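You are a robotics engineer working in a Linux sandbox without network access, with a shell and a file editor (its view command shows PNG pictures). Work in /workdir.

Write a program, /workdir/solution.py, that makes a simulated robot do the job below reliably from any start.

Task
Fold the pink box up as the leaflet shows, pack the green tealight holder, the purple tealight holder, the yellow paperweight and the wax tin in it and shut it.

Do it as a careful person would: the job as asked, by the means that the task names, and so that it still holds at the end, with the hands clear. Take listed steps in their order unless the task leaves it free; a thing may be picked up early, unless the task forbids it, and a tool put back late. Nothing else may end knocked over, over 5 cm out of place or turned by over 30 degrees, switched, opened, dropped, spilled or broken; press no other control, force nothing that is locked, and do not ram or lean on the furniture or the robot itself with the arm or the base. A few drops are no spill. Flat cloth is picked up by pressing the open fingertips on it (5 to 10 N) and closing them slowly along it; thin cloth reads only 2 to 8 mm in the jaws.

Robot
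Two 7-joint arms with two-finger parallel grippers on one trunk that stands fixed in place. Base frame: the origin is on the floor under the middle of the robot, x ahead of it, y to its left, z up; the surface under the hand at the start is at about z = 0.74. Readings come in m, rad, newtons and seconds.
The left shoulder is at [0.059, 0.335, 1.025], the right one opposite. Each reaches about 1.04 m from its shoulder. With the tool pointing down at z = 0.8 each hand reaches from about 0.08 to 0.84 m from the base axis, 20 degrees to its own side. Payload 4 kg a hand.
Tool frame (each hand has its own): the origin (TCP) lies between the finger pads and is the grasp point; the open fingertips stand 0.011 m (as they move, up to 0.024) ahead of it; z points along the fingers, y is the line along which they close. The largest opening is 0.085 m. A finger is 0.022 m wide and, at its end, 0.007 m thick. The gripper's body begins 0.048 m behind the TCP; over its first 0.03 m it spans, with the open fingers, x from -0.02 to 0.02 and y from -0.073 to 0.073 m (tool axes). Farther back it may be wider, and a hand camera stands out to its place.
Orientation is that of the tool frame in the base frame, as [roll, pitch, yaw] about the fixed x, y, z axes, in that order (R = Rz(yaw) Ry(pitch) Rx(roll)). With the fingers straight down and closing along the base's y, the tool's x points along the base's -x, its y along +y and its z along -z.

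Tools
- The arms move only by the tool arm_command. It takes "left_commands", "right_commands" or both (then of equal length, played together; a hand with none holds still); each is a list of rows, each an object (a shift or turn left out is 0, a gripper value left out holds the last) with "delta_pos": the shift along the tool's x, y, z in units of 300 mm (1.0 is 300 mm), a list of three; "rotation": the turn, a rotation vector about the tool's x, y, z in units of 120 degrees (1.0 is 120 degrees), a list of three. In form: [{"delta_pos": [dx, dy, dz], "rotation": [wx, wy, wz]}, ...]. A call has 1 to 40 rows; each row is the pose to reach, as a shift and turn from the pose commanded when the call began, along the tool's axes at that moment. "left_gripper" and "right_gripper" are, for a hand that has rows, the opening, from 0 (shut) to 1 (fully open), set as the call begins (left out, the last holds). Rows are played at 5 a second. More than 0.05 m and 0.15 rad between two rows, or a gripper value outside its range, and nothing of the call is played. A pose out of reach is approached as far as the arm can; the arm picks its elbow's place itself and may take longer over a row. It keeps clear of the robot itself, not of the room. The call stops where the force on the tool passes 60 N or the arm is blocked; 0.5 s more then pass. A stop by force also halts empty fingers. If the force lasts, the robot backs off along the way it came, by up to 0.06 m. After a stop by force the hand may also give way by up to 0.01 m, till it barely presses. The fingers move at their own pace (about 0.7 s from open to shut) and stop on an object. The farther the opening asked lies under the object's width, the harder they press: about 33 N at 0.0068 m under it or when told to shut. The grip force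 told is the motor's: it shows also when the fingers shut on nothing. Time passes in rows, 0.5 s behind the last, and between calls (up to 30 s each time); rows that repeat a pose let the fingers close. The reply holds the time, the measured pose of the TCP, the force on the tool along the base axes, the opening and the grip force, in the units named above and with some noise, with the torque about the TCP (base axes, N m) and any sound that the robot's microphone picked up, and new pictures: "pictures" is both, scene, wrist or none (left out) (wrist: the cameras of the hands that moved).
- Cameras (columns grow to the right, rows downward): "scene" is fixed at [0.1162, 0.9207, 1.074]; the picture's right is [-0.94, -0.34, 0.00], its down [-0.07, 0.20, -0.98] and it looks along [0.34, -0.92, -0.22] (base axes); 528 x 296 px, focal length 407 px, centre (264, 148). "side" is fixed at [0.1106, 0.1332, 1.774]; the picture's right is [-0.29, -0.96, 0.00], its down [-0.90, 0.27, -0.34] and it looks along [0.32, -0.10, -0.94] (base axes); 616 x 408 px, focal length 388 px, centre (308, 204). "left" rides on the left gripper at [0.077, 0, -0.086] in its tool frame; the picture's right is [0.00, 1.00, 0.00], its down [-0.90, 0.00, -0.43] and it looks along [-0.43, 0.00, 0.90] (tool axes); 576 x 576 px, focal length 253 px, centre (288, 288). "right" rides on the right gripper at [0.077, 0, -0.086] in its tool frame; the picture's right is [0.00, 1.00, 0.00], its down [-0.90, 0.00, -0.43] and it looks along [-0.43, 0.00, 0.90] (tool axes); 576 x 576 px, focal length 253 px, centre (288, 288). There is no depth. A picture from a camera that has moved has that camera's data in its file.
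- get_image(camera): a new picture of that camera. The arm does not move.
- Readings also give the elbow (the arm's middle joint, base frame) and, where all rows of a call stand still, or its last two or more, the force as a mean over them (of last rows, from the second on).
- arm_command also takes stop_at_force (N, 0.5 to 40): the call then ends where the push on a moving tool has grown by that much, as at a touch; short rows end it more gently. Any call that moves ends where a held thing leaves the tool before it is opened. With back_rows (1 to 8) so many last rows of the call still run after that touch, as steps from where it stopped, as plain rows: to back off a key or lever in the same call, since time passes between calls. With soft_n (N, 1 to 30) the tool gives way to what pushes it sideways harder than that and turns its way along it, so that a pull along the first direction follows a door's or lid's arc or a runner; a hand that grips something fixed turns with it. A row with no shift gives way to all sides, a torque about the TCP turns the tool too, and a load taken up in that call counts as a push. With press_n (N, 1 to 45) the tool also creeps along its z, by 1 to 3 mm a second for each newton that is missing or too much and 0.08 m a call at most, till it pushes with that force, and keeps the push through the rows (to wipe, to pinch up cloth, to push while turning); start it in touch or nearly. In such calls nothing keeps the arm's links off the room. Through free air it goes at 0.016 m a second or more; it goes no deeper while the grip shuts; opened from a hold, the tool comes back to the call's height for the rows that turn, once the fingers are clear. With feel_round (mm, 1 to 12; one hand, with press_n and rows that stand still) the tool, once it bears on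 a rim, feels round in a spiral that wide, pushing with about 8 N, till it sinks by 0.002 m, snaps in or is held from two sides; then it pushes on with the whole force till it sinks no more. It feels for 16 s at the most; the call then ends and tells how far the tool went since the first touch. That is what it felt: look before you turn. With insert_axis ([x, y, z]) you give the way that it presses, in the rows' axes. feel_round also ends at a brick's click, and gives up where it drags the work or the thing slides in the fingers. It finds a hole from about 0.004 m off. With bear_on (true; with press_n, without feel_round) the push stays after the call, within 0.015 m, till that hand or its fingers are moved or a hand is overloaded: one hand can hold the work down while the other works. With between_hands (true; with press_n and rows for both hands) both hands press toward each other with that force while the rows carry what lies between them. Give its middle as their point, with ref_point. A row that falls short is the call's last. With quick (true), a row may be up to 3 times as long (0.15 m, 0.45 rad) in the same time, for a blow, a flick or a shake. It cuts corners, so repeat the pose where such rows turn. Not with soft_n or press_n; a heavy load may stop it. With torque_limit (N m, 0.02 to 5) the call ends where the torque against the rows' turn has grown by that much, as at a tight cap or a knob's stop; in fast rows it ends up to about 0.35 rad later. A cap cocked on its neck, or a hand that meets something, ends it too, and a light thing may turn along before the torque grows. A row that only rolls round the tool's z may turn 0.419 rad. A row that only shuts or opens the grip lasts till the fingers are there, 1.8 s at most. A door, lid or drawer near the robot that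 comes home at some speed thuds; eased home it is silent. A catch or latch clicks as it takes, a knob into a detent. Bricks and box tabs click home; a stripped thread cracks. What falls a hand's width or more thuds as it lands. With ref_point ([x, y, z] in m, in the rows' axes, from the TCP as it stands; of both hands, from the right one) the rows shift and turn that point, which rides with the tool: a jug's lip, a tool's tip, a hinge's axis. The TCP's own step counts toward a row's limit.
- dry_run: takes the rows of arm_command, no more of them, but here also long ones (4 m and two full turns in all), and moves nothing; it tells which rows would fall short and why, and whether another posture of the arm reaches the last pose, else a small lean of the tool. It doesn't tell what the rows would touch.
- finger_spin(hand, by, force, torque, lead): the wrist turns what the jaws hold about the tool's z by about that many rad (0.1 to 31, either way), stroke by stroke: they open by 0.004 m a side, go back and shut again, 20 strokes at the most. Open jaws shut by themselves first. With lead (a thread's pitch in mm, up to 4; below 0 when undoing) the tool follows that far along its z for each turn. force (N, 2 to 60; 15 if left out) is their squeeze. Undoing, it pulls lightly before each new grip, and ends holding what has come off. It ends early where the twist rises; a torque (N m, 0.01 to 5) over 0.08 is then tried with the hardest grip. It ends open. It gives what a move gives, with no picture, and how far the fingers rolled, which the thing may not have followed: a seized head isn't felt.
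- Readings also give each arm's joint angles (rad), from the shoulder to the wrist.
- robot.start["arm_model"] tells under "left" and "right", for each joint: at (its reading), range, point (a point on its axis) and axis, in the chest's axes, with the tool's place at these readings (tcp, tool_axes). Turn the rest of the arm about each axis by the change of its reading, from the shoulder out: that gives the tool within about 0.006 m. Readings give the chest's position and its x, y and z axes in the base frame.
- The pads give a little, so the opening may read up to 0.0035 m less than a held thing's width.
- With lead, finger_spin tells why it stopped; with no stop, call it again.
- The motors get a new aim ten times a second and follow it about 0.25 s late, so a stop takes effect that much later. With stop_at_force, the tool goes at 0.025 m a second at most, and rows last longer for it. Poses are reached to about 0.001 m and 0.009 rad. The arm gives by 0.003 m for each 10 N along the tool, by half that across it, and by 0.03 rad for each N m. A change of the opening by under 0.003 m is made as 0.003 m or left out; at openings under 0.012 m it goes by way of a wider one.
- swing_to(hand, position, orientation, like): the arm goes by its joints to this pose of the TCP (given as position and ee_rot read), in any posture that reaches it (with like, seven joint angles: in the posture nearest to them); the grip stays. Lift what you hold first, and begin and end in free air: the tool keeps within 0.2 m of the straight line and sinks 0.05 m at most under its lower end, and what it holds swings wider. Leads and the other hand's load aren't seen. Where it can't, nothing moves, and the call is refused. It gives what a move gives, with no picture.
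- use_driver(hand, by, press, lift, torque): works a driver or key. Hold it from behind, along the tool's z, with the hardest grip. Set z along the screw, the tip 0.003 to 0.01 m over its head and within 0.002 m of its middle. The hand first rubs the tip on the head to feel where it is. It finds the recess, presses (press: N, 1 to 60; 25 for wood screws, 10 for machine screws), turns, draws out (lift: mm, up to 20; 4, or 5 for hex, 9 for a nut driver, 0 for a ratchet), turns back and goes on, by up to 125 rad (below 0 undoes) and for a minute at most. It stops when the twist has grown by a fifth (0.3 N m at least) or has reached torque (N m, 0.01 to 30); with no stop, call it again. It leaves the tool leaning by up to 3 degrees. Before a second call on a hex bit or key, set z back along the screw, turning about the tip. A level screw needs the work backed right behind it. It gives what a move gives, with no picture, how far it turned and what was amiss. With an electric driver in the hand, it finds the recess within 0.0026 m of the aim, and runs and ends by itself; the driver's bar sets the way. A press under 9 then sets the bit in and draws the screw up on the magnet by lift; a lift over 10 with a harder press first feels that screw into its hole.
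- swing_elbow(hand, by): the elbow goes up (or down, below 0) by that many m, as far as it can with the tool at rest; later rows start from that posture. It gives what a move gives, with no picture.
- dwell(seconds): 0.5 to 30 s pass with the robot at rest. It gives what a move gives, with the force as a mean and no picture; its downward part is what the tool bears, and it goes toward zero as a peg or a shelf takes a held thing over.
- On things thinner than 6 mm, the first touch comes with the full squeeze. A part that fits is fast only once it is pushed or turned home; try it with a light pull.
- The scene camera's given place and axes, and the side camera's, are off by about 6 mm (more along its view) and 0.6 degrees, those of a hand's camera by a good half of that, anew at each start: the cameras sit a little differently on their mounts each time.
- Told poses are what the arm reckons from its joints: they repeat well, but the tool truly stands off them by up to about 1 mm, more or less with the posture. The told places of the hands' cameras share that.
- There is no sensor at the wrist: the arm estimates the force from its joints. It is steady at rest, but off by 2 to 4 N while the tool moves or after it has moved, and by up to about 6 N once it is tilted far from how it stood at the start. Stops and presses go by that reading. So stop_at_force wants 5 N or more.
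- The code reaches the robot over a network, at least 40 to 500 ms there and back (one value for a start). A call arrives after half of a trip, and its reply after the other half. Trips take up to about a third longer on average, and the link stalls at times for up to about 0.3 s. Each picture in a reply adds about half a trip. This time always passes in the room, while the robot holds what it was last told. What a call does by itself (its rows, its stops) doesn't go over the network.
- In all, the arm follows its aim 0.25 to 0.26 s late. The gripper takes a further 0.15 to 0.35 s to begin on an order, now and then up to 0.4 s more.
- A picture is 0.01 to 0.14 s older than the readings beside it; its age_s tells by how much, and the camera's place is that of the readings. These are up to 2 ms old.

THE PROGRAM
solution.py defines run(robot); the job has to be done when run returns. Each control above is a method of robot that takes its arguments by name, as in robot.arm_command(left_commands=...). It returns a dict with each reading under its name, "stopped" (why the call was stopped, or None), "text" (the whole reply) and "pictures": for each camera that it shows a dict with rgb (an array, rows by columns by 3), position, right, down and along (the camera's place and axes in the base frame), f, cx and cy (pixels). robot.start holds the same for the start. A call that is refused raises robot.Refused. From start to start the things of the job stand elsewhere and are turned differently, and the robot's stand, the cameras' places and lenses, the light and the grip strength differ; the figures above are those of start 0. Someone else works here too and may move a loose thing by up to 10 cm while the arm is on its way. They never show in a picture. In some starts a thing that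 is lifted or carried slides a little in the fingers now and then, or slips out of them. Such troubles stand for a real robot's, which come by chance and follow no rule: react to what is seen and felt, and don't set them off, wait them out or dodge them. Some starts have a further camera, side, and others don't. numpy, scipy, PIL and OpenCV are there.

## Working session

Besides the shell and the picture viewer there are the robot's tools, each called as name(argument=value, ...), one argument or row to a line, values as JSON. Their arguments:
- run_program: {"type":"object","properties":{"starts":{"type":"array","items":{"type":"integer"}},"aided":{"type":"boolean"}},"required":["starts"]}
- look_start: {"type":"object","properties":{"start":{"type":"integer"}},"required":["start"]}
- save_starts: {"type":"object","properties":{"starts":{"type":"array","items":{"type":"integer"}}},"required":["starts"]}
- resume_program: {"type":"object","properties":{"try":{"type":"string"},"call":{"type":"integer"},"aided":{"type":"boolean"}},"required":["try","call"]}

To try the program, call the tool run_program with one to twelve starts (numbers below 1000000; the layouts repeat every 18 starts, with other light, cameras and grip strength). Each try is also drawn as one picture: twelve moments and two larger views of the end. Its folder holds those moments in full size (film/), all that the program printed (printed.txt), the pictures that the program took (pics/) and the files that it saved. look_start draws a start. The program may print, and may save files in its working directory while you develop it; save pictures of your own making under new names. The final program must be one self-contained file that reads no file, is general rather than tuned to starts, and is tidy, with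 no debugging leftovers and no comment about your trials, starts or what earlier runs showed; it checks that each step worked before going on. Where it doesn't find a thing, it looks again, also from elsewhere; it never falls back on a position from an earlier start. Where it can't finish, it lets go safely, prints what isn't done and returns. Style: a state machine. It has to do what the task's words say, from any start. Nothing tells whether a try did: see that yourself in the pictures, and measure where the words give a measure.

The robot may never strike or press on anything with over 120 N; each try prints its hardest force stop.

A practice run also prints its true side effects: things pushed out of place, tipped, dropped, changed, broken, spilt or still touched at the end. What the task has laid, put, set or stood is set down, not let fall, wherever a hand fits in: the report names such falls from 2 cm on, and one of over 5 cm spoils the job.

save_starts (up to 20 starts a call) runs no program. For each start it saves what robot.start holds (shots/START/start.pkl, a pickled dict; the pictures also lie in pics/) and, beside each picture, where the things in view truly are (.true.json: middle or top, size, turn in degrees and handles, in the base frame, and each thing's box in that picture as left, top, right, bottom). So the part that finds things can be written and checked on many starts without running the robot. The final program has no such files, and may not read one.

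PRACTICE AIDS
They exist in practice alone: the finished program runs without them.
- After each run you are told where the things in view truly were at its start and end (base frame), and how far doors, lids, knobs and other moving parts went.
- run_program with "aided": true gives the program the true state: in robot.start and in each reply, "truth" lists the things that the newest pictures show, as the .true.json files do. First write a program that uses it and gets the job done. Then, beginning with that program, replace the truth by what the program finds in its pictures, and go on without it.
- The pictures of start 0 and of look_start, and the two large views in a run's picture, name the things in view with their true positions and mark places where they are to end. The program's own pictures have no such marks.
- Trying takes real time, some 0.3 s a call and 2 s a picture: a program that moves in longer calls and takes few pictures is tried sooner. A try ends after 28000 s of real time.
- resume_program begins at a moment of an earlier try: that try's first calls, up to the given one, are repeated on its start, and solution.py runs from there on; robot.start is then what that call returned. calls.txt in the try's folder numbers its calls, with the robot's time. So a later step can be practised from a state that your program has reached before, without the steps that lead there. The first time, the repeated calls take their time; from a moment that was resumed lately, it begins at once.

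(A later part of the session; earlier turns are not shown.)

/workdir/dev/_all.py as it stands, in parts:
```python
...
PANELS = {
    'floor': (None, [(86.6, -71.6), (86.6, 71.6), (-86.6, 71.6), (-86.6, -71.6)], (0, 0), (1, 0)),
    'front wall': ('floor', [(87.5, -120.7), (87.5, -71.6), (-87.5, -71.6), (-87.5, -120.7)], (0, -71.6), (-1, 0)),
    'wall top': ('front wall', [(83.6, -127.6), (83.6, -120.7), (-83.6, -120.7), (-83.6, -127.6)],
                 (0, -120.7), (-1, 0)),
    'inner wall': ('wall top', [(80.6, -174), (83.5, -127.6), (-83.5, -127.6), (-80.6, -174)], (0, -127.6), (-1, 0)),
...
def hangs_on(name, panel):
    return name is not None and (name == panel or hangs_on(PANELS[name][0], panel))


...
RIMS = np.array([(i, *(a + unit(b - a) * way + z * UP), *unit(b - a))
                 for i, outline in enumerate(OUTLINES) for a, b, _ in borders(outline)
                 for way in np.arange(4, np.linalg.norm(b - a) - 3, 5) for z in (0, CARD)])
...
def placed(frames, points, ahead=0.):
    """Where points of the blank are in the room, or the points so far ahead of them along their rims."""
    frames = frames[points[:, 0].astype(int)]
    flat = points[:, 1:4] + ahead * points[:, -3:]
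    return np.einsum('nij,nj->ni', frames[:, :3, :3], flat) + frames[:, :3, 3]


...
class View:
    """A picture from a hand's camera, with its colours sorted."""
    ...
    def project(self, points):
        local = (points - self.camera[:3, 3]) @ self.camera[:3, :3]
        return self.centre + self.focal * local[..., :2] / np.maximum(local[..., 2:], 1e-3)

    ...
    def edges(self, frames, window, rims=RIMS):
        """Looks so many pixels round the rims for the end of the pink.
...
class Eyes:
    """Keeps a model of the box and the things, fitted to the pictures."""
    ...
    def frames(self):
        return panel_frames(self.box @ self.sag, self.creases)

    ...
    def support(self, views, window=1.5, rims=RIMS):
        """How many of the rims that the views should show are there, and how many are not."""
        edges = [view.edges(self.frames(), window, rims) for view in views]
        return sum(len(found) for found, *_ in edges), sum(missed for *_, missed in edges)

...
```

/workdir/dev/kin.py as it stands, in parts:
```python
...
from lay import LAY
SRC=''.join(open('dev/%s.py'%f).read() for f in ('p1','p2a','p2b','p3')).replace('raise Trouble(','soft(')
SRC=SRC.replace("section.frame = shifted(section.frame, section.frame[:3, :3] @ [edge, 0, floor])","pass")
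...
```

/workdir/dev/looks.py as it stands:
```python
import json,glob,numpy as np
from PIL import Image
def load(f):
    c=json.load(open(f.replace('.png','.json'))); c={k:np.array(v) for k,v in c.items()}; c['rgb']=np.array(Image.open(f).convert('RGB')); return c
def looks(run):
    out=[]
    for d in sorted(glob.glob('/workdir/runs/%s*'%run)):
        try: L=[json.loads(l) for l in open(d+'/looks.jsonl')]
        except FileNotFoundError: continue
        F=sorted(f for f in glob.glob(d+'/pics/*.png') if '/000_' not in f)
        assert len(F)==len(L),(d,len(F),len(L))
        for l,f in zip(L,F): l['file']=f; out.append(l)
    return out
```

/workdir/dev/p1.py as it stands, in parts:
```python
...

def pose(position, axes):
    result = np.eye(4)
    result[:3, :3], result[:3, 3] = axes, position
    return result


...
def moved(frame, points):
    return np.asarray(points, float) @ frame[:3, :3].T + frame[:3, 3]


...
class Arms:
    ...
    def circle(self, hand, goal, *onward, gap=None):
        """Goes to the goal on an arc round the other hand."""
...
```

```bash
cd /workdir; sed -n 1,380p dev/p3.py
```

```text
# ---------------------------------------------------------------- the job

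class Section:
    """Poses of a shut finger in the upright plane across a crease that lies on the table."""

    def __init__(self, box, hinge, outward, length, camera_inward, tilt=0.):
        self.frame = box @ pose([*hinge, 0], turn(UP, outward))
        self.length, self.camera = length, 1 if camera_inward else -1
        self.tilt = turn([1, 0, 0], tilt)

    def finger(self, out, up, lean=0.):
        """The lower edge of the finger's inner side stands this far out from the crease and this high."""
        c, s = cos_sin(lean)
        along, face = self.tilt @ [-s, 0, -c], self.tilt @ [-c, 0, s]
        edge = np.array([out, 0, up + HALF_TIP * abs(self.tilt[2, 1])])
        return self.frame @ fingertip(edge - HALF_FINGER * face, along, self.camera * face)

    def place_of(self, tool):
        """How far out and how high an upright finger stands."""
        tips = [moved(np.linalg.inv(self.frame) @ t, [0, 0, tip_ahead(0)]) for t in (tool, self.finger(0, 0))]
        return (tips[0] - tips[1])[[0, 2]]

    def behind(self, angle):
        """The finger lies against the outer face of the panel at this angle."""
        lean = np.interp(angle, [30, 90, 130, 160], [0, 15, 15, 10])
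        steep = angle >= 90 - lean
        radius = self.length - np.interp(angle, [120, 160], [10, 3]) * steep
        c, s = cos_sin(angle)
        place = np.array([radius * c + HALF_CARD * s, HALF_CARD + radius * s - HALF_CARD * c])
        overlap = 0 if steep else np.interp(angle, [40, 70], [16, 10])
        return self.finger(*(place - overlap * np.array(cos_sin(lean))[::-1]), lean)

    def extent(self, peak):
        return [self.finger(self.length + 8, 0), self.finger(self.length + 8, 80), self.behind(peak)]


def ear_point(angle, out, high):
    """Distance from the box's middle and height of a point on a folded ear, with the side at this angle."""
    c, s = cos_sin(angle)
    return SIDE_HINGE + high * c - out * s, HALF_CARD + high * s + out * c


def lid_point(wall, lid, along, inside=0.):
    """y and z of a point on the lid, with the back wall and the lid at these angles."""
    (c, s), (c2, s2) = cos_sin(wall), cos_sin(wall + lid)
    return np.array([END_HINGE + WALL * c + along * c2 - inside * s2, HALF_CARD + WALL * s + along * s2 + inside * c2])


def flap_point(slope, flap, along):
    """y and z of a point on the outside of the flap, with the back wall up and the lid this far open."""
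    c, s = cos_sin(180 - slope + flap)
    return lid_point(90, 90 - slope, LID) + along * np.array([c, s]) + HALF_CARD * np.array([s, -c])


class Job:
    def __init__(self, robot):
        self.arms = Arms(robot)
        self.eyes = Eyes(self.arms)
        self.pressing = {}
        self.bent = []

    # ------------------------------------------------------------ places

    def at(self, point, along=-UP, camera=-90, gap=0.):
        """A tool pose from the fingertips' place, their direction and the camera's side in the box frame."""
        return self.eyes.box @ fingertip(np.array(point, float), along, heading(camera), gap)

    def resting(self, point, along=-UP, camera=-90):
        """The pose of a shut finger whose lowest corner touches at this point."""
        tool = self.at(point, along, camera)
        return shifted(tool, tool[:3, :2] @ (np.clip(tool[2, :2] * 20, -1, 1) * (HALF_FINGER, HALF_TIP)))

    def height(self, z):
        return TABLE + z

    def side(self, hand):
        """+1 for the hand on the box's right, -1 for the one on its left."""
        return 1 if (self.eyes.box[1, 0] > 0) == (hand == 'left') else -1

    def outward(self, hand):
        return 90 - 90 * self.side(hand)

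    def panel(self, hand, name):
        return ('right ' if self.side(hand) > 0 else 'left ') + name

    # ------------------------------------------------------------ small moves

    def approach(self, hand, goal, gap=0., height=90):
        """Goes over the pose that goal() gives, looks at the box from there and corrects the place."""
        for _ in range(3):
            tool = goal()
            hover = raised(tool, max(self.height(height) + tip_ahead(gap) - tool[2, 3], 0))
            self.arms.travel(hand, hover, self.height(height), gap)
            self.eyes.track(hand)
            if np.linalg.norm(goal()[:3, 3] - tool[:3, 3]) < 12:
                self.arms.move({hand: shifted(hover, goal()[:3, 3] - tool[:3, 3])})
                return
        raise Trouble('the box does not stay where it is')

    def bear(self, hand, tool, force, brace=None):
        """Presses down at this pose, and a little toward a side if braced. Checks that something is there."""
        self.arms.move({hand: raised(tool, 6)})
        self.pressing[hand] = tool
        aside = 0 * UP if brace is None else 8 * self.eyes.box[:3, :3] @ heading(brace)
        path = [self.arms.pushing(hand, tool, push) for push in (0 * UP, -.7 * force * UP, aside - force * UP)]
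        self.arms.move({hand: path}, step=5, rest=1)
        sunk = tool[2, 3] - self.arms.pose(hand)[2, 3]
        if not -4 < sunk < 3 + force / 15:
            raise Trouble('the %s hand finds no hold at the expected height' % hand)

    def hold(self, hand, point, along, camera, force=40, brace=None):
        self.approach(hand, lambda: self.resting(point, along, camera))
        self.bear(hand, self.resting(point, along, camera), force, brace)

    def let_go(self, *hands):
        """Eases off without dragging the box."""
        paths = {hand: [self.arms.pose(hand), raised(self.arms.pose(hand), 6)]
                 for hand in hands if self.pressing.pop(hand, None) is not None}
        if paths:
            self.arms.move(paths, step=8)

    def retreat(self, *hands):
        """Takes the hands up and out to their own sides."""
        x, y = self.eyes.box[:2, 3]
        self.arms.homes = {hand: [np.clip(x, 420, 470), y + aside, self.height(215)]
                           for hand, aside in zip(HANDS, (265, -265))}
        self.let_go(*hands)
        self.arms.lift(*hands, to=self.height(100))
        self.arms.go_home(*hands)
        self.arms.elbows.update(dict.fromkeys(hands, ELBOWS[0]))

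    def stands(self, hand, name, low, high):
        """Looks at a crease and checks its angle."""
        self.arms.lift(hand, to=self.height(110))
        angle = self.eyes.measure([self.eyes.look(hand)], name)
        if not low <= angle <= high:
            raise Trouble('the %s stands at %.0f degrees' % (name, angle))

    def overview(self, x=470, y=160, camera=85):
        """Takes both hands high over the table, with the cameras so far outward, and looks."""
        for hand, side in zip(HANDS, (1, -1)):
            self.arms.unwind(hand, pose([x, side * y, self.height(260)], tool_axes(-UP, heading(side * camera))))
        self.arms.move(self.arms.aim, gap=0, rest=2)
        views = [self.eyes.look(hand) for hand in HANDS]
        self.eyes.overviews = self.eyes.overviews[-6:] + views
        return views

    def take_stock(self):
        """Finds the box again from above, with the creases last worked on, and the things."""
        eyes, views = self.eyes, self.overview()
        for searching in (False, True):
            try:
                if searching:
                    eyes.search(views)
                    eyes.fit(views, (16, 10, 6, 3))
                for name in self.bent:
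                    eyes.measure(views, name)
                eyes.match(views)
                break
            except Trouble:
                if searching:
                    raise
        for name in THINGS:
            eyes.find(views, name)
        self.retreat(*HANDS)

    def withdraw(self):
        """Lets go of whatever the hands pinch or press and takes them out of the way, as far as that works."""
        arms = self.arms
        for hand in HANDS:
            with suppress(Trouble, arms.robot.Refused):
                arms.aim[hand] = arms.pose(hand)
                if 1 < arms.gap(hand) < 22:
                    arms.grip(hand, arms.gap(hand) + 18)
        for hand in sorted(HANDS, key=lambda hand: hand in self.pressing):
            with suppress(Trouble, arms.robot.Refused):
                self.let_go(hand)
                arms.lift(hand, to=self.height(100))
            with suppress(Trouble, arms.robot.Refused):
                self.retreat(hand)

    def seek(self, name):
        """Looks for a thing from one place after the other."""
        for station in ((470, 160, 85), (400, 330, 0), (570, 280, 40), (380, 200, -85)):
            if self.eyes.find(self.overview(*station), name):
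                return
        raise Trouble('the %s is nowhere to be seen' % name)

    def room(self, section):
        """The room that the things leave to a finger at the edge of a panel."""
        return min(clearance(section.finger(section.length + 7, 0), self.eyes.thing_points()), 12)

    def crimp(self, hand, section, top):
        """Lifts a flat panel: the finger pushes hard on its edge and takes that along the arc."""
        arms, length = self.arms, section.length

        def arc(angle, force):
            c, s = cos_sin(angle)
            push = np.interp(angle, [54, 75], [force, force / 2]) * section.frame[:3, :3] @ [-c, 0, -s]
            return arms.pushing(hand, section.finger(length * c, length * s - 1.5), push)

        def sound(out, top):
            """The height of the table, felt beside the card or, where the card overhangs the table, on it."""
            arms.move({hand: [raised(arms.aim[hand], 15), section.finger(out, 35), section.finger(out, top + 5)]})
            arms.move({hand: section.finger(out, top - 4)}, step=4, rest=1)
            return section.place_of(arms.pose(hand))[1] - top

        if self.room(section) < 2:
            raise Trouble('a thing lies where the finger has to go')
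        for force in (17, 21, 25):
            floor = sound(length + 7, 0)
            if floor < -2.8:
                floor = sound(-12, CARD) + 1.2
                arms.move({hand: [section.finger(out, up) for out, up in ((-12, 20), (length + 7, 20), (length + 7, 4))]})
            arms.move({hand: [section.finger(out, floor - 1) for out in (length + 7, length - 5)]}, step=4, rest=1)
            edge = section.place_of(arms.pose(hand))[0] - length
            if abs(floor) > 3.2 or abs(edge) > 4.5:
                raise Trouble('the finger does not find the edge of the card')
            section.frame = shifted(section.frame, section.frame[:3, :3] @ [edge, 0, floor])
            arms.move({hand: arc(0, force)}, step=4)
            arms.move({hand: [arc(angle, force) for angle in [*np.arange(1.5, 24, 1.5), *np.arange(24, 40, 2.5)]]})
            if np.linalg.norm(arms.push(hand)) > 4:
                arms.move({hand: [arc(angle, force) for angle in np.arange(42, top + 1, 3)]
                           + [arc(top - 12, force * .6), arc(top * .6, 0)]})
                arms.move({hand: section.finger(*(length + 6) * np.array(cos_sin(top * .5)))})
                return
        raise Trouble('the finger slips off the edge of the card')

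    def fold_panel(self, hand, section, name, peak):
        """Lifts a flat panel, goes under it and bends it far over, so that it springs back to where it should."""
        length, self.bent = section.length, [name]
        if self.eyes.creases[name] < 12:
            self.crimp(hand, section, 66)
        path = [section.finger(length + 6, 25), section.finger(length + 4, 4)]
        self.arms.move({hand: path + [section.behind(angle) for angle in np.arange(30, peak + 1, 5)]}, rest=1)
        path = [section.behind(angle) for angle in np.arange(peak - 10, .57 * peak - 12, -10)]
        self.arms.move({hand: path + [section.finger(length, 55), section.finger(length + 7, 90)]})

    # ------------------------------------------------------------ states

    def survey(self):
        for hand in HANDS:
            self.arms.unwind(hand, self.arms.at_home(hand, 0))
        views = [view for camera in (85, 0, -85) for view in self.overview(camera=camera)]
        self.eyes.calibrate(views)
        for name in THINGS:
            if not self.eyes.find(views, name):
                self.seek(name)
        self.retreat(*HANDS)

    def fold_side(self, hand):
        side, name = self.side(hand), self.panel(hand, 'side')
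        if self.eyes.creases[name] > 55:
            return

        def section(y, tilt=0, inward=True):
            return Section(self.eyes.box, (side * SIDE_HINGE, y), self.outward(hand), WALL, inward, tilt)

        y = max((30, 15, -30, 0, 45, -45, 55, -55), key=lambda y: self.room(section(y)))
        spot, along = (-side * 46, -35 if y >= 0 else 35, CARD), slant(-side * 15)

        def plan(tilt, inward, camera):
            yield {hand: section(y, tilt, inward).extent(140), other(hand): [self.resting(spot, along, camera)]}

        *attitude, camera = self.arms.choose(plan, (0, 12, -12), (True, False), (-90, self.outward(other(hand)), 90))
        self.hold(other(hand), spot, along, camera, brace=self.outward(hand))
        self.approach(hand, lambda: section(y, *attitude).finger(WALL + 7, 0))
        self.fold_panel(hand, section(y, *attitude), name, 140)
        self.stands(hand, name, 55, 85)
        self.retreat(*HANDS)

    def ear_path(self, hand, end, lean, camera):
        """Poses of the open hand whose outer finger sweeps an ear in, and where it then pinches ear and side."""
        side = self.side(hand)
        hinge, inward, outward = np.array([[side * SIDE_HINGE, end * EAR_HINGE], [-side, 0], [0, end]])
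        corners = np.array([(0, 11), (0, -11), (7.5, 11), (7.5, -11), (13.5, 7.5), (13.5, -7.5)]) @ [inward, outward]
        path = []
        for angle in (-25, *range(-10, 131, 10)):
            c, s = cos_sin(angle)
            along, behind = c * outward + s * inward, s * outward - c * inward
            touching = np.average(corners, axis=0, weights=np.exp(-corners @ behind / 2))
            finger = hinge + (42 - touching @ along) * along + (HALF_CARD - min(corners @ behind)) * behind
            path.append(finger - inward * (np.interp(angle, [0, 130], [10, 3]) + 25))
        path.append(hinge + 6.5 * inward - 27 * outward)
        return [self.at((*place, 27), slant(0, lean), camera, 50) for place in path]

    def fold_ears(self, hand):
        arms, side = self.arms, self.side(hand)
        spot, along = (-side * 46, -10, CARD), slant(-side * 15)

        def plan(lean, camera, holder_camera):
            yield {hand: [tool for end in (-1, 1) for tool in self.ear_path(hand, end, lean, camera)[::3]],
                   other(hand): [self.resting(spot, along, holder_camera)]}

        *attitude, camera = arms.choose(plan, (0, 10, -10, 20, -20), (-90, 90), (-90, self.outward(other(hand)), 90))
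        self.hold(other(hand), spot, along, camera, 30)
        for end, name in ((-1, self.panel(hand, 'front ear')), (1, self.panel(hand, 'back ear'))):
            if self.eyes.creases[name] > 75:
                continue
            self.approach(hand, lambda: self.ear_path(hand, end, *attitude)[0], gap=50)
            path, self.bent = self.ear_path(hand, end, *attitude), [name]
            arms.move({hand: path}, rest=1)
            arms.grip(hand, 16)
            arms.grip(hand, 50)
            arms.move({hand: path[-2:8:-1] + [raised(path[9], 70)]})
            self.stands(hand, name, 75, 105)
        self.retreat(*HANDS)

    def front_section(self, hand, tilt):
        side = self.side(hand)
        return Section(self.eyes.box, (side * 1.5 * tilt, -124), -90, 50, False, -side * tilt)

    def hook_path(self, hand):
        """The shut finger goes under the inner wall, lifts the front wall with it and rolls it over."""
        places = [(-192, 3), (-177, 3), (-171, 22), (-156, 45), (-126, 66), (-96, 74), (-73, 72), (-59, 66),
                  (-45, 58), (-31, 53), (-27, 47), (-29, 38), (-33, 30)]
        return [self.at((self.side(hand) * 32, y, z), slant(self.side(hand) * 12)) for y, z in places]

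    def draw_path(self, hand):
        """The shut finger draws its own side upright by the front ear."""
        places = [ear_point(angle, 39.6, 47.4) for angle in range(70, 91, 5)]
        return [self.at((self.side(hand) * x, -69.5, z), slant(0, -7)) for x, z in places]

    def stand_path(self, hand):
        """The open hand draws its own side upright by the back ear and ends on top of both back ears."""
        places = [ear_point(angle, 41.9, 44.6) for angle in range(70, 91, 5)]
        return [self.at((self.side(hand) * (x - 44.7), 69.5, z), slant(0, 6), 90, WIDEST) for x, z in places]

    def pincher(self, hand, y, gap, rock=0.):
        along = turn([1, 0, 0], rock) @ slant(self.side(hand) * 12)
        return self.at((self.side(hand) * 55, y, 10), along, self.outward(hand), gap)

    def presser(self, hand):
        return self.resting((self.side(hand) * 36, -66, WALL + CARD + 3), slant(self.side(hand) * 12))

    def lock_front(self):
        arms, spot, along = self.arms, (0, 31, CARD), slant(0, 8)

        def plan(hand, tilt):
            helper = other(hand)
            yield {hand: self.front_section(hand, tilt).extent(75) + self.draw_path(hand),
                   helper: [self.resting(spot, along, 90)]}
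            yield {hand: self.hook_path(hand)[::3], helper: self.stand_path(helper)[-1:]}

        hand, tilt = arms.choose(plan, HANDS, (0, 10, 20))
        helper, self.bent = other(hand), ['front wall', 'inner wall']
        self.hold(helper, spot, along, 90, brace=-90)
        self.approach(hand, lambda: self.front_section(hand, tilt).finger(57, 0))
        if self.eyes.creases['inner wall'] < 12:
            self.crimp(hand, self.front_section(hand, tilt), 75)
            self.stands(hand, 'inner wall', 15, 50)

        path = self.draw_path(hand)
        arms.move({hand: [raised(path[0], 25), raised(path[0], 4)]})
        arms.move({hand: path + [raised(path[-1], -5)]}, step=8)
        self.let_go(helper)
        path = self.stand_path(helper)
        arms.lift(helper, to=self.height(100))
        arms.move({helper: [raised(path[0], 25), raised(path[0], 4)]}, gap=WIDEST)
        arms.move({helper: path + [raised(path[-1], -11)]}, step=8)
        self.pressing[helper] = path[-1]
        path = self.hook_path(hand)
        arms.travel(hand, raised(path[0], 85), self.height(85))
        arms.move({hand: raised(path[0], 5)})
        arms.move({hand: path}, step=8)
        self.seat_tabs(helper)
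        self.retreat(*HANDS)

    def seat_tabs(self, hand):
        """Pinches the double wall and rocks it till the tabs have slid over the floor into their slots."""
        arms = self.arms
        arms.choose(lambda: [{hand: [self.pincher(hand, y, 0) for y in (-52, -66)],
                              other(hand): [self.presser(other(hand))]}], hands=[hand])
        self.let_go(hand)
        arms.travel(hand, raised(self.pincher(hand, -52, 62), 80), self.height(100), 62)
        arms.move({hand: self.pincher(hand, -52, 62)}, step=20)
        for y, gap in ((-54, 44), (-59, 30), (-64, 18)):
            arms.move({hand: self.pincher(hand, y, gap)}, gap=gap, step=4, rest=2)
```

```bash
cd /workdir; sed -n 380,710p dev/p3.py
```

```text
            arms.move({hand: self.pincher(hand, y, gap)}, gap=gap, step=4, rest=2)
        presser, top = other(hand), self.presser(other(hand))
        arms.move({presser: [raised(arms.aim[presser], 40), raised(top, 15)]}, step=15)
        for _ in range(3):
            arms.move({hand: self.pincher(hand, -66, 15)}, gap=0, rest=7)
            for rock in (6, 11, -5):
                rocked = self.pincher(hand, -66, 15, rock)
                if arms.gap(hand) > 12 and arms.margin({hand: [rocked]}) > -5:
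                    arms.move({hand: rocked}, rest=2)
            arms.move({hand: self.pincher(hand, -67, 11)})
            if arms.gap(hand) < 12:
                self.bear(presser, top, 44)
                for gap in (9, 14, 9):
                    if not arms.clicks:
                        arms.grip(hand, gap)
                self.let_go(presser)
            if arms.clicks:
                self.eyes.settle(LOCKED)
                self.bent = []
                arms.move({hand: self.pincher(hand, -65, 40)}, gap=40, rest=3)
                arms.lift(hand, to=self.height(90))
                return
            arms.move({hand: self.pincher(hand, -65, 25)}, gap=25, rest=3)
        arms.move({hand: self.pincher(hand, -52, 62)}, gap=62, rest=3)
        raise Trouble('the tabs do not click into their slots')

    def draw_nearer(self):
        """Pulls the box along its own length, over ground that the blank covered, till the lid is in reach."""
        arms = self.arms

        def merit(way):
            wings = [max(min(self.room(section), arms.margin({hand: section.extent(175)}) - 10)
                         for y in WING_PLACES for section in (self.wing_section(hand, y - way, 0, inward)
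                                                              for inward in (True, False))) for hand in HANDS]
            flap = max(arms.spare_reach(hand, self.at((0, 313 - way, 0))) for hand in HANDS)
            return min(4 * min(wings), flap, 12) - way / 20

        way = max((0, *range(20, min(self.eyes.free_ahead(self.overview()), 145) - 4, 5)), key=merit)
        self.retreat(*HANDS)
        if not way:
            return
        hand, camera = arms.choose(lambda h, c: [{h: [self.at((0, y, 32), -UP, c) for y in (-40, -52 - way)]}],
                                   HANDS, (90, -90))
        self.approach(hand, lambda: self.at((0, -40, 32), -UP, camera))
        arms.move({hand: self.at((0, -40, 32), -UP, camera)})
        arms.move({hand: [self.at((0, y, 32), -UP, camera) for y in (-52 - way, -44 - way)]}, step=8)
        self.eyes.box = shifted(self.eyes.box, -way * self.eyes.box[:3, 1])
        arms.lift(hand, to=self.height(110))
        self.eyes.track(hand)
        self.retreat(hand)

    def wing_section(self, hand, y, tilt=0, inward=True):
        side = self.side(hand)
        return Section(self.eyes.box, (side * LID_HALF, y), self.outward(hand), WING, inward, side * tilt)

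    def fold_wing(self, hand):
        side, name = self.side(hand), self.panel(hand, 'wing')
        if self.eyes.creases[name] > 84:
            return

        y = max(WING_PLACES, key=lambda y: self.room(self.wing_section(hand, y)))

        def stance(lean, camera):
            return (-side * 38, y - 50, CARD), slant(-side * lean, -12), camera

        def plan(tilt, lean, inward, camera):
            yield {hand: self.wing_section(hand, y, tilt, inward).extent(175),
                   other(hand): [self.resting(*stance(lean, camera))]}

        tilt, lean, inward, camera = self.arms.choose(plan, (0, 10, 20), (10, 20), (True, False),
                                                      (self.outward(other(hand)), -90, 90))
        self.hold(other(hand), *stance(lean, camera), brace=self.outward(hand))
        self.approach(hand, lambda: self.wing_section(hand, y, tilt, inward).finger(WING + 7, 0))
        self.fold_panel(hand, self.wing_section(hand, y, tilt, inward), name, 175)
        self.stands(hand, name, 84, 110)
        self.retreat(*HANDS)

    def fold_flap(self):
        if self.eyes.creases['flap'] > 45:
            return

        def section(hand, tilt):
            return Section(self.eyes.box, (0, END_HINGE + WALL + LID), 90, FLAP, True, self.side(hand) * tilt)

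        def stance(hand, camera):
            side = -self.side(hand)
            return (0, 138, CARD), slant(side * 15, -15), 90 + side * camera

        def plan(tilt, camera, hand):
            yield {hand: section(hand, tilt).extent(115), other(hand): [self.resting(*stance(hand, camera))]}

        tilt, camera, hand = self.arms.choose(plan, (0, 10, 20), (-90, -135, -180), HANDS)
        self.hold(other(hand), *stance(hand, camera), brace=90)
        self.approach(hand, lambda: section(hand, tilt).finger(FLAP + 7, 0))
        self.fold_panel(hand, section(hand, tilt), 'flap', 115)
        self.stands(hand, 'flap', 42, 70)
        self.retreat(*HANDS)

    def on_corner(self, hand, lean, camera):
        """The place, the direction and the camera's side of a finger that holds the box by its own front corner."""
        side = self.side(hand)
        return (side * 80, -68, WALL + CARD), slant(side * lean), 90 + side * camera

    def raise_back(self):
        """Takes the lid by its flap and draws it up taut, so that the back wall's own crease gives."""
        arms, self.bent = self.arms, ['back wall']
        if self.eyes.creases['back wall'] > 22:
            return

        def astride(hand, camera, y):
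            return self.at((self.side(hand) * 40, y, 16), slant(0, -5), camera, 50)

        def pinching(hand, camera, angle, lean):
            c, s = cos_sin(lean)
            y, z = lid_point(angle, 0, LID + .7) + 14 * np.array([-s, c])
            return self.at((self.side(hand) * 40, y, z), slant(0, -lean), camera, CARD)

        def plan(hand, camera, holder_camera):
            yield {hand: [astride(hand, camera, 268)] + [pinching(hand, camera, angle, 5 + angle / 3) for angle in (45, 90)],
                   other(hand): [self.resting(*self.on_corner(other(hand), 20, holder_camera))]}

        hand, camera, holder_camera = arms.choose(plan, HANDS, (0, 180), (-180, -150, -120, -90, -30))
        self.hold(other(hand), *self.on_corner(other(hand), 20, holder_camera), 26)
        self.approach(hand, lambda: astride(hand, camera, 268), gap=50)
        arms.move({hand: astride(hand, camera, 268)})
        arms.move({hand: astride(hand, camera, 250)}, step=10)
        arms.move({hand: pinching(hand, camera, 0, 5)}, gap=0, step=2, rest=3)
        if not 1 < arms.gap(hand) < 6:
            raise Trouble('the flap is not between the fingers')
        up = [pinching(hand, camera, angle, 5 + angle / 3) for angle in range(0, 91, 3)]
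        down = [pinching(hand, camera, angle, np.interp(angle, [48, 90], [15, 35])) for angle in range(87, 47, -3)]
        arms.move({hand: up + down})
        arms.grip(hand, 34)
        arms.move({hand: shifted(down[-1], -70 * down[-1][:3, 2])})
        self.eyes.loose.add('lid')
        self.stands(hand, 'back wall', 22, 55)
        self.retreat(*HANDS)

    def in_box(self, name):
        """A thing's place in the box frame."""
        return moved(np.linalg.inv(self.eyes.box), self.eyes.things[name][0])[:2]

    def lies_well(self, name):
        return np.linalg.norm(self.in_box(name) - THINGS[name].slot) < 7

    def pack(self, name):
        arms, eyes, thing = self.arms, self.eyes, THINGS[name]
        self.bent = []
        if self.lies_well(name):
            return
        hand, tool, camera, lean = self.reach_for(name)
        arms.move({hand: tool}, step=12)
        arms.move({hand: tool}, gap=thing.width - 8, rest=5)
        trail = [tool]

        def carry(*path, step=25):
            if abs(arms.gap(hand) - thing.width) > 5 or arms.move({hand: list(path)}, step=step, carrying=True):
                raise Trouble('the %s is not between the fingers' % name)
            trail.extend(path)

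        def over(x, y, z):
            return self.at((x, y, z + GRIP), pitched(camera, lean), camera, thing.width)

        try:
            carry(*self.way_to_box(name, tool))
            carry(*arms.straight(hand, pose(trail[-1][:3, 3], over(0, 0, 0)[:3, :3])))
            entry = thing.slot[0], thing.slot[1] + 5 * np.sign(thing.slot[1])
            carry(raised(trail[-1], over(*entry, 64)[2, 3] - trail[-1][2, 3]), over(*entry, 64))
            eyes.match([eyes.look(hand)])
            carry(over(*entry, 64), over(*entry, 34))
            carry(over(*entry, CARD + 4), over(*thing.slot, CARD + 3), step=7)
            arms.move({hand: over(*thing.slot, CARD - 3)}, step=3, rest=1)
        except Trouble:
            if arms.gap(hand) > thing.width - 5:
                arms.move({hand: trail[::-1]}, step=25)
            raise
        finally:
            arms.move({hand: arms.pose(hand)})
            arms.grip(hand, max(arms.gap(hand), thing.width) + 5)
        arms.lift(hand, to=self.height(110))
        if not eyes.find([eyes.look(hand)], name, 3.5) or not self.lies_well(name):
            raise Trouble('the %s does not lie in its place' % name)
        self.retreat(hand)

    def way_to_box(self, name, tool):
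        """Low over the table and round the open lid to a place beside the box where the hand can turn."""
        x, y = self.in_box(name)
        if abs(x) < SIDE_HINGE and abs(y) < END_HINGE:
            return [raised(tool, 64)]
        places = [(x, y)] + [(np.sign(x) * max(abs(x), 200), y), (np.sign(x) * 185, min(y, 0))] * bool(y > -100)
        return [shifted(tool, self.eyes.box[:3, :3] @ (*np.subtract(place, (x, y)), 36)) for place in places]

    def grasp(self, name, azimuth, lean):
        return fingertip(self.eyes.things[name][0] + GRIP * UP, pitched(azimuth, lean), heading(azimuth),
                         THINGS[name].width)

    def plan_grasp(self, name, gap):
        """The hand, its attitude on a thing and its camera's side in the box that leave the most room."""
        arms, eyes, flats = self.arms, self.eyes, self.eyes.things[name][1]
        obstacles = np.vstack([eyes.card_points(), eyes.thing_points(name)])
        azimuths = np.arange(0, 360, 15) if flats is None else flats + 90 + np.arange(0, 360, 60)
        merits = {}
        for lean, hand in product((0, 10, 20, 28), HANDS):
            if max(merits.values(), default=0) > 15 - lean / 2:
                break
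            for camera, azimuth in product((-90, 90), azimuths):
                tool = self.grasp(name, azimuth, lean)
                goal = self.at((*THINGS[name].slot, GRIP), pitched(camera, lean), camera, gap)
                way = [tool, *self.way_to_box(name, tool)[-2:], goal]
                outside = moved(tool, hand_balls(gap + 20)[:-3, :3] * (1.4, 1.1, 1))
                merits[hand, azimuth, lean, camera] = (
                    min(arms.margin({hand: way, other(hand): [arms.at_home(other(hand), 0)]}),
                        clearance(tool, obstacles, gap), 15)
                    - 30 * eyes.clutter(outside) - lean / 2 - max(-self.side(hand) * self.in_box(name)[0], 0) / 15
                    - abs(arms.posture(hand, way[-2])[6] - arms.posture(hand, goal)[6]) / 50)
        return max(merits, key=merits.get)

    def reach_for(self, name):
        """Brings a hand over a thing, open and turned to fit. Returns it, the pose to grip at and the rest of the plan."""
        arms, eyes, gap = self.arms, self.eyes, THINGS[name].width + 18
        for _ in range(4):
            place = eyes.things[name][0]
            hand, azimuth, lean, camera = self.plan_grasp(name, gap)
            hover = raised(self.grasp(name, azimuth, lean), 68)
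            arms.travel(hand, hover, self.height(190 if arms.spare_reach(hand, raised(hover, 120)) > 0 else 90), gap)
            if eyes.find([eyes.look(hand)], name):
                found, flats = eyes.things[name]
                askew = 0 if flats is None else (flats + 120 - azimuth) % 60 - 30
                if np.linalg.norm(found - place) < 8 and abs(askew) < 10:
                    tool = self.grasp(name, azimuth + askew, lean)
                    arms.move({hand: [raised(tool, 45), raised(tool, 22)]})
                    return hand, tool, camera, lean
            else:
                self.retreat(hand)
                self.seek(name)
            self.retreat(*HANDS)
        raise Trouble('the %s does not stay where it is' % name)

    def lid_hand(self, hand, camera, place, tilt=0.):
        """The open hand along the lid, with its rear fingertip at this y and z and the front one lower by the tilt."""
        middle = place - STRADDLE / 2 * np.array(cos_sin(tilt))
        return self.at((self.side(hand) * 12, *middle), slant(0, -tilt), camera, STRADDLE)

    def fence(self, hand, x=0, y=83.5, z=40):
        """The open fingers side by side behind the back wall."""
        return self.at((self.side(hand) * x, y, z), slant(0, 14 - x / 10), 90, 70)

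    def shut_lid(self):
        """One hand draws the lid over, holds it with the rear finger and tucks the flap in with the front one."""
        arms, eyes = self.arms, self.eyes

        def on_lid(lid, inset):
            return lid_point(90, lid, LID - inset, -HALF_CARD)

        def behind(angle, off=0.):
            return lid_point(angle, 0, LID, -HALF_CARD) + (off, -14)

        def plan(tilt, lean, hand, holder_camera, camera):
            first = self.lid_hand(hand, camera, behind(start, 14), tilt)
            yield {hand: [first, raised(first, 80)] + [self.lid_hand(hand, camera, on_lid(lid, 16)) for lid in (0, 32)],
                   other(hand): [self.resting(*self.on_corner(other(hand), lean, holder_camera))]}
            yield {hand: [self.lid_hand(hand, camera, on_lid(lid, 40)) for lid in (32, 75)],
                   other(hand): [self.fence(other(hand), x, 105, 60) for x in (0, 140)]}

        start = eyes.creases['back wall'] + eyes.creases['lid'] * .73
        tilt, lean, hand, holder_camera, camera = arms.choose(plan, (0, 12), (17, 26), HANDS, (-90, -135, -180), (0, 180))
        helper = other(hand)

        def follow(places, tilt=0., **options):
            arms.move({hand: [self.lid_hand(hand, camera, place, tilt) for place in places]}, **options)

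        def tucking(slope):
            y = lid_point(90, 90 - slope, LID)[0] + STRADDLE
            return np.array([y, WALL + CARD + (END_HINGE - y) * np.tan(np.radians(slope))])

        self.hold(helper, *self.on_corner(helper, lean, holder_camera), 22)
        self.bent = ['back wall', 'lid', 'flap']
        self.approach(hand, lambda: self.lid_hand(hand, camera, behind(start, 14), tilt), STRADDLE, behind(start)[1] + 80)
        follow([behind(start, 14)], tilt)
        arms.move({hand: [self.lid_hand(hand, camera, behind(angle), np.interp(angle, [start, 80], [tilt, 0]))
                          for angle in np.arange(start - 2, 90, 2.5)]}, step=12)
        follow([on_lid(lid, 16) for lid in (8, 16, 24, 32)], step=12)
        self.go_behind(helper)
        follow([on_lid(lid, 16) for lid in np.linspace(37, 66.5, 7)])
        follow([on_lid(66.5, 44)], step=7)
        follow([tucking(23.5)], 4, step=4, rest=1)
        follow([tucking(slope) for slope in range(22, 7, -2)], 4, rest=1)
        follow([(STRADDLE - 69, WALL + CARD - 4)], -5, step=3, rest=2)
        eyes.creases.update({'back wall': 89, 'lid': 92, 'flap': 88})
        arms.move({hand: raised(arms.aim[hand], 20)}, step=5)
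        arms.move({hand: raised(arms.aim[hand], 50), helper: self.fence(helper, y=105)})
        self.retreat(*HANDS)

    def go_behind(self, hand):
        """Takes the holding hand round the box and stands its open fingers behind the back wall."""
        arms = self.arms
        self.let_go(hand)
        away = shifted(arms.aim[hand], self.eyes.box[:3, :3] @ (self.side(hand) * 30, -5, 30))
        arms.move({hand: away})
        arms.travel(hand, self.fence(hand, 140, 105, 60), self.height(85), 70)
        arms.move({hand: [self.fence(hand, 0, 105, 60), self.fence(hand, y=105)]})
        arms.arrive(hand, self.fence(hand, y=105))
        arms.move({hand: self.fence(hand)}, step=8)

    def inspect(self):
        eyes, views = self.eyes, self.overview()
        eyes.match(views)
        if eyes.creases['back wall'] < 84 or eyes.creases['back wall'] + eyes.measure(views, 'lid') < 176:
            raise Trouble('the lid is not shut')


STATES = [
    ('find the box and the things', Job.survey),
    ('fold up one side', lambda job: job.fold_side('left')),
    ('fold up the other side', lambda job: job.fold_side('right')),
    ('fold in two ears', lambda job: job.fold_ears('right')),
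    ('fold in the other two ears', lambda job: job.fold_ears('left')),
    ('roll the front wall over the ears', Job.lock_front),
    ('bring the lid within reach', Job.draw_nearer),
    ('fold one wing', lambda job: job.fold_wing('left')),
    ('fold the other wing', lambda job: job.fold_wing('right')),
    ('fold the flap', Job.fold_flap),
    ('raise the back wall', Job.raise_back),
    *[('pack the ' + name, lambda job, name=name: job.pack(name)) for name in THINGS],
    ('shut the lid', Job.shut_lid),
    ('see that the box is shut', Job.inspect),
]
```

```bash
cd /workdir; ls runs | tail -12; grep -h "V measure\|TROUBLE\|V free" runs/045_start*/log.txt | cut -c1-130; cat dev/m.py
```

```text
039_start7
040_start7
041_start7
042_start7
043_start7
044_start1
044_start13
044_start7
045_start0
045_start1
045_start12
045_start7
   V measure 70.11386324074459 [ 0.4 -2.8] 0.2 sup(116, 1) 
   V measure 70.02231015797452 [-0.7 -0.3] 0.1 sup(107, 6) 
   V measure 88.00575709115594 [-0.9 -0.5] -0.0 sup(190, 6) 
   V measure 86.644161235839 [ 0.3 -0.1] 0.1 sup(197, 2) 
   V measure 86.72959967048705 [-0.2 -1.6] 0.3 sup(237, 11) 
   V measure 88.32471476784048 [ 0.3 -1.2] 0.3 sup(169, 1) 
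   V measure 27.58385727247538 [-1.2 -1.4] 0.0 sup(94, 0) 
   V free 20
   V measure 55.679993626122425 [ 0.5 -0.4] -0.6 sup(177, 6) Rw-34
   == 7 TROUBLE the right wing stands at 56 degrees
   V measure 72.53918607925567 [ 1.2 -0.1] 0.8 sup(480, 4) LB+8 Rw-17
   V measure 55.6632097037179 [ 1.3 -0.5] 0.2 sup(175, 6) Rw-39
   == 7 TROUBLE the right wing stands at 56 degrees
   V measure 70.93693096255242 [-0.4  0.8] 0.4 sup(86, 5) 
   V measure 70.83865763448446 [ 2.5 -0.1] -0.1 sup(111, 1) 
   V measure 87.3119800422443 [2.7 0.7] -0.2 sup(95, 2) 
   V measure 86.88876276224914 [ 1.2 -0.1] -0.2 sup(170, 0) 
   V measure 89.68813005683252 [-0.1 -0.8] 0.2 sup(227, 6) 
   V measure 86.64428892631452 [ 0.6 -0.4] 0.1 sup(166, 2) 
   V measure 30.404762158920175 [ 0.7 -0.8] -0.0 sup(89, 0) 
   == 5 TROUBLE the left hand finds no hold at the expected height
   V measure FAIL [  9.3 -90.8] 3.0 sup(33, 339) Rs+5 fw-10
   V measure 11.447462385328604 [1.2 0.6] -0.3 sup(423, 5) in-5
   V measure 28.29602032721874 [1.3 0.6] -0.3 sup(422, 6) in-5
   V free 162
   V measure 102.45290621625911 [0.7 0.1] 0.6 sup(166, 1) Lw+12
   V measure 56.458063083339745 [1.4 1.9] -0.9 sup(148, 1) Rw-34
   == 8 TROUBLE the right wing stands at 56 degrees
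   V measure 102.46354434598658 [0.9 1. ] 0.0 sup(393, 7) Rw+12
   V measure 54.56646382803212 [0.4 0.7] -0.1 sup(87, 0) 
   V measure 15.450398842166887 [ 0.5 -1.2] 0.1 sup(220, 4) bw+16
   == 10 TROUBLE the back wall stands at 15 degrees
   V measure 10.825907180532173 [0.7 0.8] -0.2 sup(347, 0) 
   V measure 18.569367840772706 [ 0.8 -1. ] 0.0 sup(220, 0) bw+6
   == 10 TROUBLE the back wall stands at 19 degrees
   V measure 70.97639309715119 [-0.9  0.4] -0.7 sup(107, 2) 
   V measure 70.45743695771398 [1.4 0.5] -0.0 sup(101, 3) 
   V measure 87.20776588336322 [0.5 0.5] -0.1 sup(124, 1) 
   V measure 88.36892448373275 [-0.2 -0.1] -0.1 sup(214, 1) 
   V measure 87.55043872509518 [-0.5 -0.5] -0.3 sup(222, 10) 
   V measure 87.7821350039315 [-0.7 -0. ] -0.3 sup(169, 1) 
   V measure 29.681192576141427 [0.1 0.9] -0.0 sup(100, 2) 
   V free 78
   V measure 56.621571116468 [-0.9  1.2] -0.3 sup(169, 2) Lw-33
   == 7 TROUBLE the left wing stands at 57 degrees
   V measure 121.87030220247992 [-1.3  0.6] -0.4 sup(364, 4) Lw+32
   V measure 89.90225032632053 [-0.7  1.9] 0.1 sup(112, 4) 
   V measure 54.89852639112057 [-1.5  1.6] -0.7 sup(98, 0) 
   V measure 28.29244921013642 [-1.   0.3] -0.7 sup(223, 1) bw+28
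   V measure 84.27807491099207 [-1.4  1.1] 0.2 sup(195, 11) lid-8
   V measure 70.84772754934892 [-1.2 -0.6] 0.3 sup(106, 3) 
   V measure 71.01696495747063 [2.3 1. ] 0.1 sup(104, 0) 
   V measure 90.38226601193364 [1.8 1. ] 0.0 sup(205, 6) 
   V measure 88.08252136529558 [2.1 0.4] 0.0 sup(151, 1) 
   V measure 87.94666713680333 [-1.5  0.3] 0.2 sup(227, 10) 
   V measure 86.5970744257977 [-1.  -0.1] 0.1 sup(172, 1) 
   V measure 27.61868828594514 [1.4 1.7] 0.2 sup(91, 0) 
   V free 130
   V measure 57.46270433902211 [2.6 0.7] 0.9 sup(175, 13) Lw-33
   == 7 TROUBLE the left wing stands at 57 degrees
   V measure 90.80799358023626 [1.7 0.7] 0.4 sup(340, 3) 
   V measure 56.884866186585555 [1.9 1.6] 0.1 sup(152, 3) Rw-33
   == 8 TROUBLE the right wing stands at 57 degrees
   V measure 60.77080497884221 [1.4 0.3] -0.3 sup(360, 1) Rw-29
   V measure 56.380816524986415 [2.  1.6] -0.8 sup(150, 0) Rw-38
   == 8 TROUBLE the right wing stands at 56 degrees
import sys
from PIL import Image
# usage: m.py out cols scale files[:x0,y0,x1,y1]
out,cols,sc=sys.argv[1],int(sys.argv[2]),float(sys.argv[3])
ims=[]
for f in sys.argv[4:]:
    c=None
    if ':' in f: f,c=f.split(':'); c=tuple(map(int,c.split(',')))
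    im=Image.open(f).convert('RGB')
    if c: im=im.crop(c)
    ims.append(im.resize((int(im.width*sc),int(im.height*sc)),Image.LANCZOS))
w=max(i.width for i in ims); h=max(i.height for i in ims)
W=Image.new('RGB',(w*cols,h*((len(ims)+cols-1)//cols)))
for k,i in enumerate(ims): W.paste(i,((k%cols)*w,(k//cols)*h))
W.save(out)
```

```bash
cd /workdir; cat > dev/v5.py <<'E'
import sys; sys.path.insert(0,'dev')
exec(''.join(open('dev/%s.py'%p).read() for p in ('p1','p2a','p2b')))
from looks import *
L=looks('045_start')
out=[]
for l in L:
    A={n[9:].replace('lid ',''):t['now'] for n,t in l['truth'].items() if 'now' in t}
    for w in ('left wing','right wing'):
        if A.get(w,0)>80 and abs(l['creases'][w]-A[w])>60:
            B=np.linalg.inv(np.array(l['box'])); c=load(l['file'])
            print(l['file'],l['n'],w,round(A[w]),np.round(moved(B,c['position']*1000)))
E
python3 dev/v5.py
```

```text
/workdir/runs/045_start0/pics/247_left.png 208 right wing 89 [215. 206. 220.]
/workdir/runs/045_start1/pics/315_left.png 270 left wing 90 [-216.  205.  220.]
/workdir/runs/045_start1/pics/341_right.png 294 right wing 90 [216. 205. 220.]
/workdir/runs/045_start12/pics/254_left.png 214 left wing 90 [-217.  206.  220.]
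/workdir/runs/045_start12/pics/292_right.png 249 right wing 89 [218. 168. 214.]
/workdir/runs/045_start7/pics/258_left.png 219 left wing 90 [-216.  206.  220.]
/workdir/runs/045_start7/pics/294_right.png 253 right wing 90 [217. 207. 220.]
```

```bash
cd /workdir; python3 dev/m.py /tmp/a.png 2 1 runs/045_start0/pics/247_left.png runs/045_start12/pics/292_right.png
```

```text
(no output)
```

View /tmp/a.png

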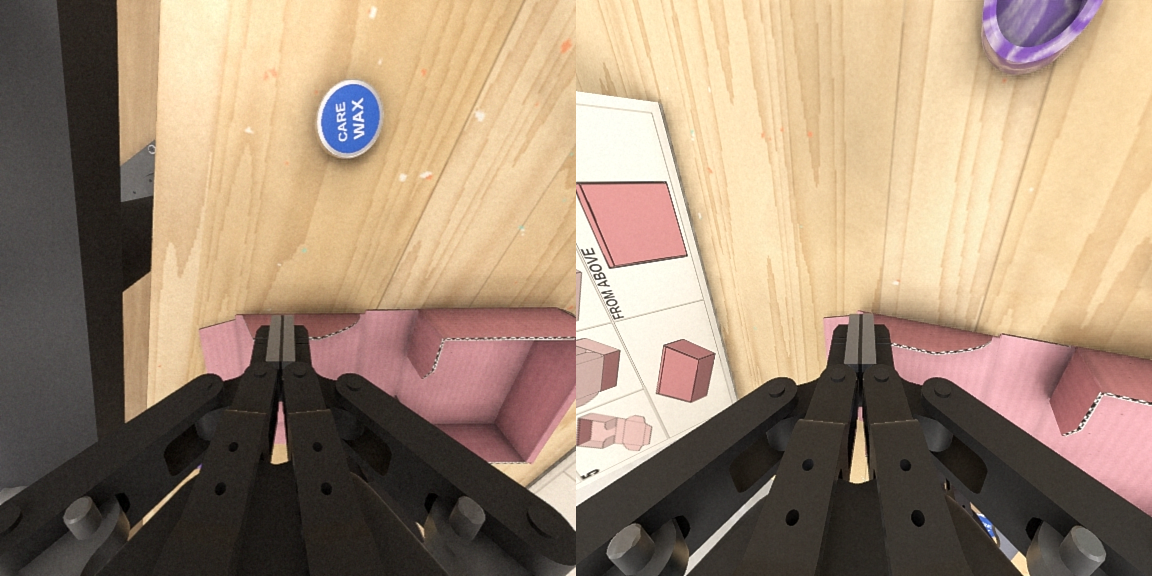

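```bash
cd /workdir; cat > dev/v5.py <<'E'
import sys; sys.path.insert(0,'dev')
exec(''.join(open('dev/%s.py'%p).read() for p in ('p1','p2a','p2b')))
from looks import *
M={0:{'left':[3.58,-0.19,-2.62,0.2,-0.21,-0.05],'right':[1.36,-0.44,-0.78,0.05,-0.04,-0.03]},1:{'left':[-0.86,3.0,5.41,0.05,0.25,0.06],'right':[1.66,2.61,-1.07,-0.31,0.05,-0.01]},12:{'left':[1.15,1.12,-2.25,0.22,0.05,0.03],'right':[1.54,1.83,5.96,0.06,-0.25,-0.08]},7:{'left':[0.94,3.01,-0.33,0.04,-0.1,-0.03],'right':[-0.18,2.38,4.72,0.11,-0.42,-0.03]}}
for s,n,w in ((0,208,'right wing'),(1,270,'left wing'),(12,249,'right wing')):
    l=[l for l in looks('045_start%d'%s) if l['n']==n and '_start%d/'%s in l['file']][0]
    E=Eyes(None); E.box=np.array(l['box']); E.creases=dict(l['creases']); v=View(l['cam'],load(l['file']),np.array(M[s][l['cam']]))
    rims=RIMS[np.array([hangs_on(panel,w) for panel in PANELS])[RIMS[:,0].astype(int)]]
    o=[]
    for a in range(0,130,6):
        E.creases[w]=a; o.append('%d:%d/%d(%d/%d)'%(a,*E.support([v],4),*E.support([v],4,rims)))
    print(s,' '.join(o))
    E.creases[w]=90
    if s==0:
        r,p,nn,m=v.edges(E.frames(),4); im=cv2.resize(load(l['file'])['rgb'][280:400,190:400],None,fx=5,fy=5,interpolation=cv2.INTER_CUBIC)
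        for q in v.project(placed(E.frames(),rims)): cv2.circle(im,tuple(np.int32((q+.5-(190,280))*5)),2,(0,0,255),-1)
        for q in p: cv2.circle(im,tuple(np.int32((q+.5-(190,280))*5)),2,(0,255,0),-1)
        Image.fromarray(im).save('/tmp/a.png')
E
python3 dev/v5.py
```

```text
0 0:150/39(0/38) 6:150/39(0/38) 12:150/38(0/37) 18:150/30(0/29) 24:150/31(0/30) 30:151/29(1/28) 36:151/28(1/27) 42:153/26(3/25) 48:158/22(7/21) 54:182/5(28/4) 60:174/5(24/4) 66:175/54(25/53) 72:170/40(20/39) 78:171/29(21/28) 84:176/18(26/17) 90:181/11(31/10) 96:171/11(21/10) 102:189/9(19/4) 108:189/9(19/4) 114:189/9(19/4) 120:189/9(19/4) 126:189/9(19/4)
1 0:132/38(0/38) 6:132/38(0/38) 12:132/37(0/37) 18:132/29(0/29) 24:132/29(0/29) 30:132/29(0/29) 36:133/27(1/27) 42:135/25(3/25) 48:141/20(8/20) 54:162/2(27/2) 60:156/0(24/0) 66:155/40(23/40) 72:151/24(19/24) 78:151/20(19/20) 84:157/12(25/12) 90:160/2(28/2) 96:150/2(18/2) 102:169/2(18/2) 108:169/1(18/1) 114:169/1(18/1) 120:169/1(18/1) 126:169/1(18/1)
12 0:63/40(0/38) 6:63/40(0/38) 12:63/40(0/38) 18:63/40(0/38) 24:63/39(0/37) 30:63/36(0/34) 36:64/35(1/33) 42:64/28(1/26) 48:70/24(6/22) 54:107/6(37/4) 60:82/12(19/10) 66:85/44(22/42) 72:87/37(24/35) 78:86/35(23/33) 84:95/22(32/20) 90:112/4(49/2) 96:120/6(42/3) 102:107/5(21/2) 108:107/5(21/2) 114:107/5(21/2) 120:107/5(21/2) 126:107/5(21/2)
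```

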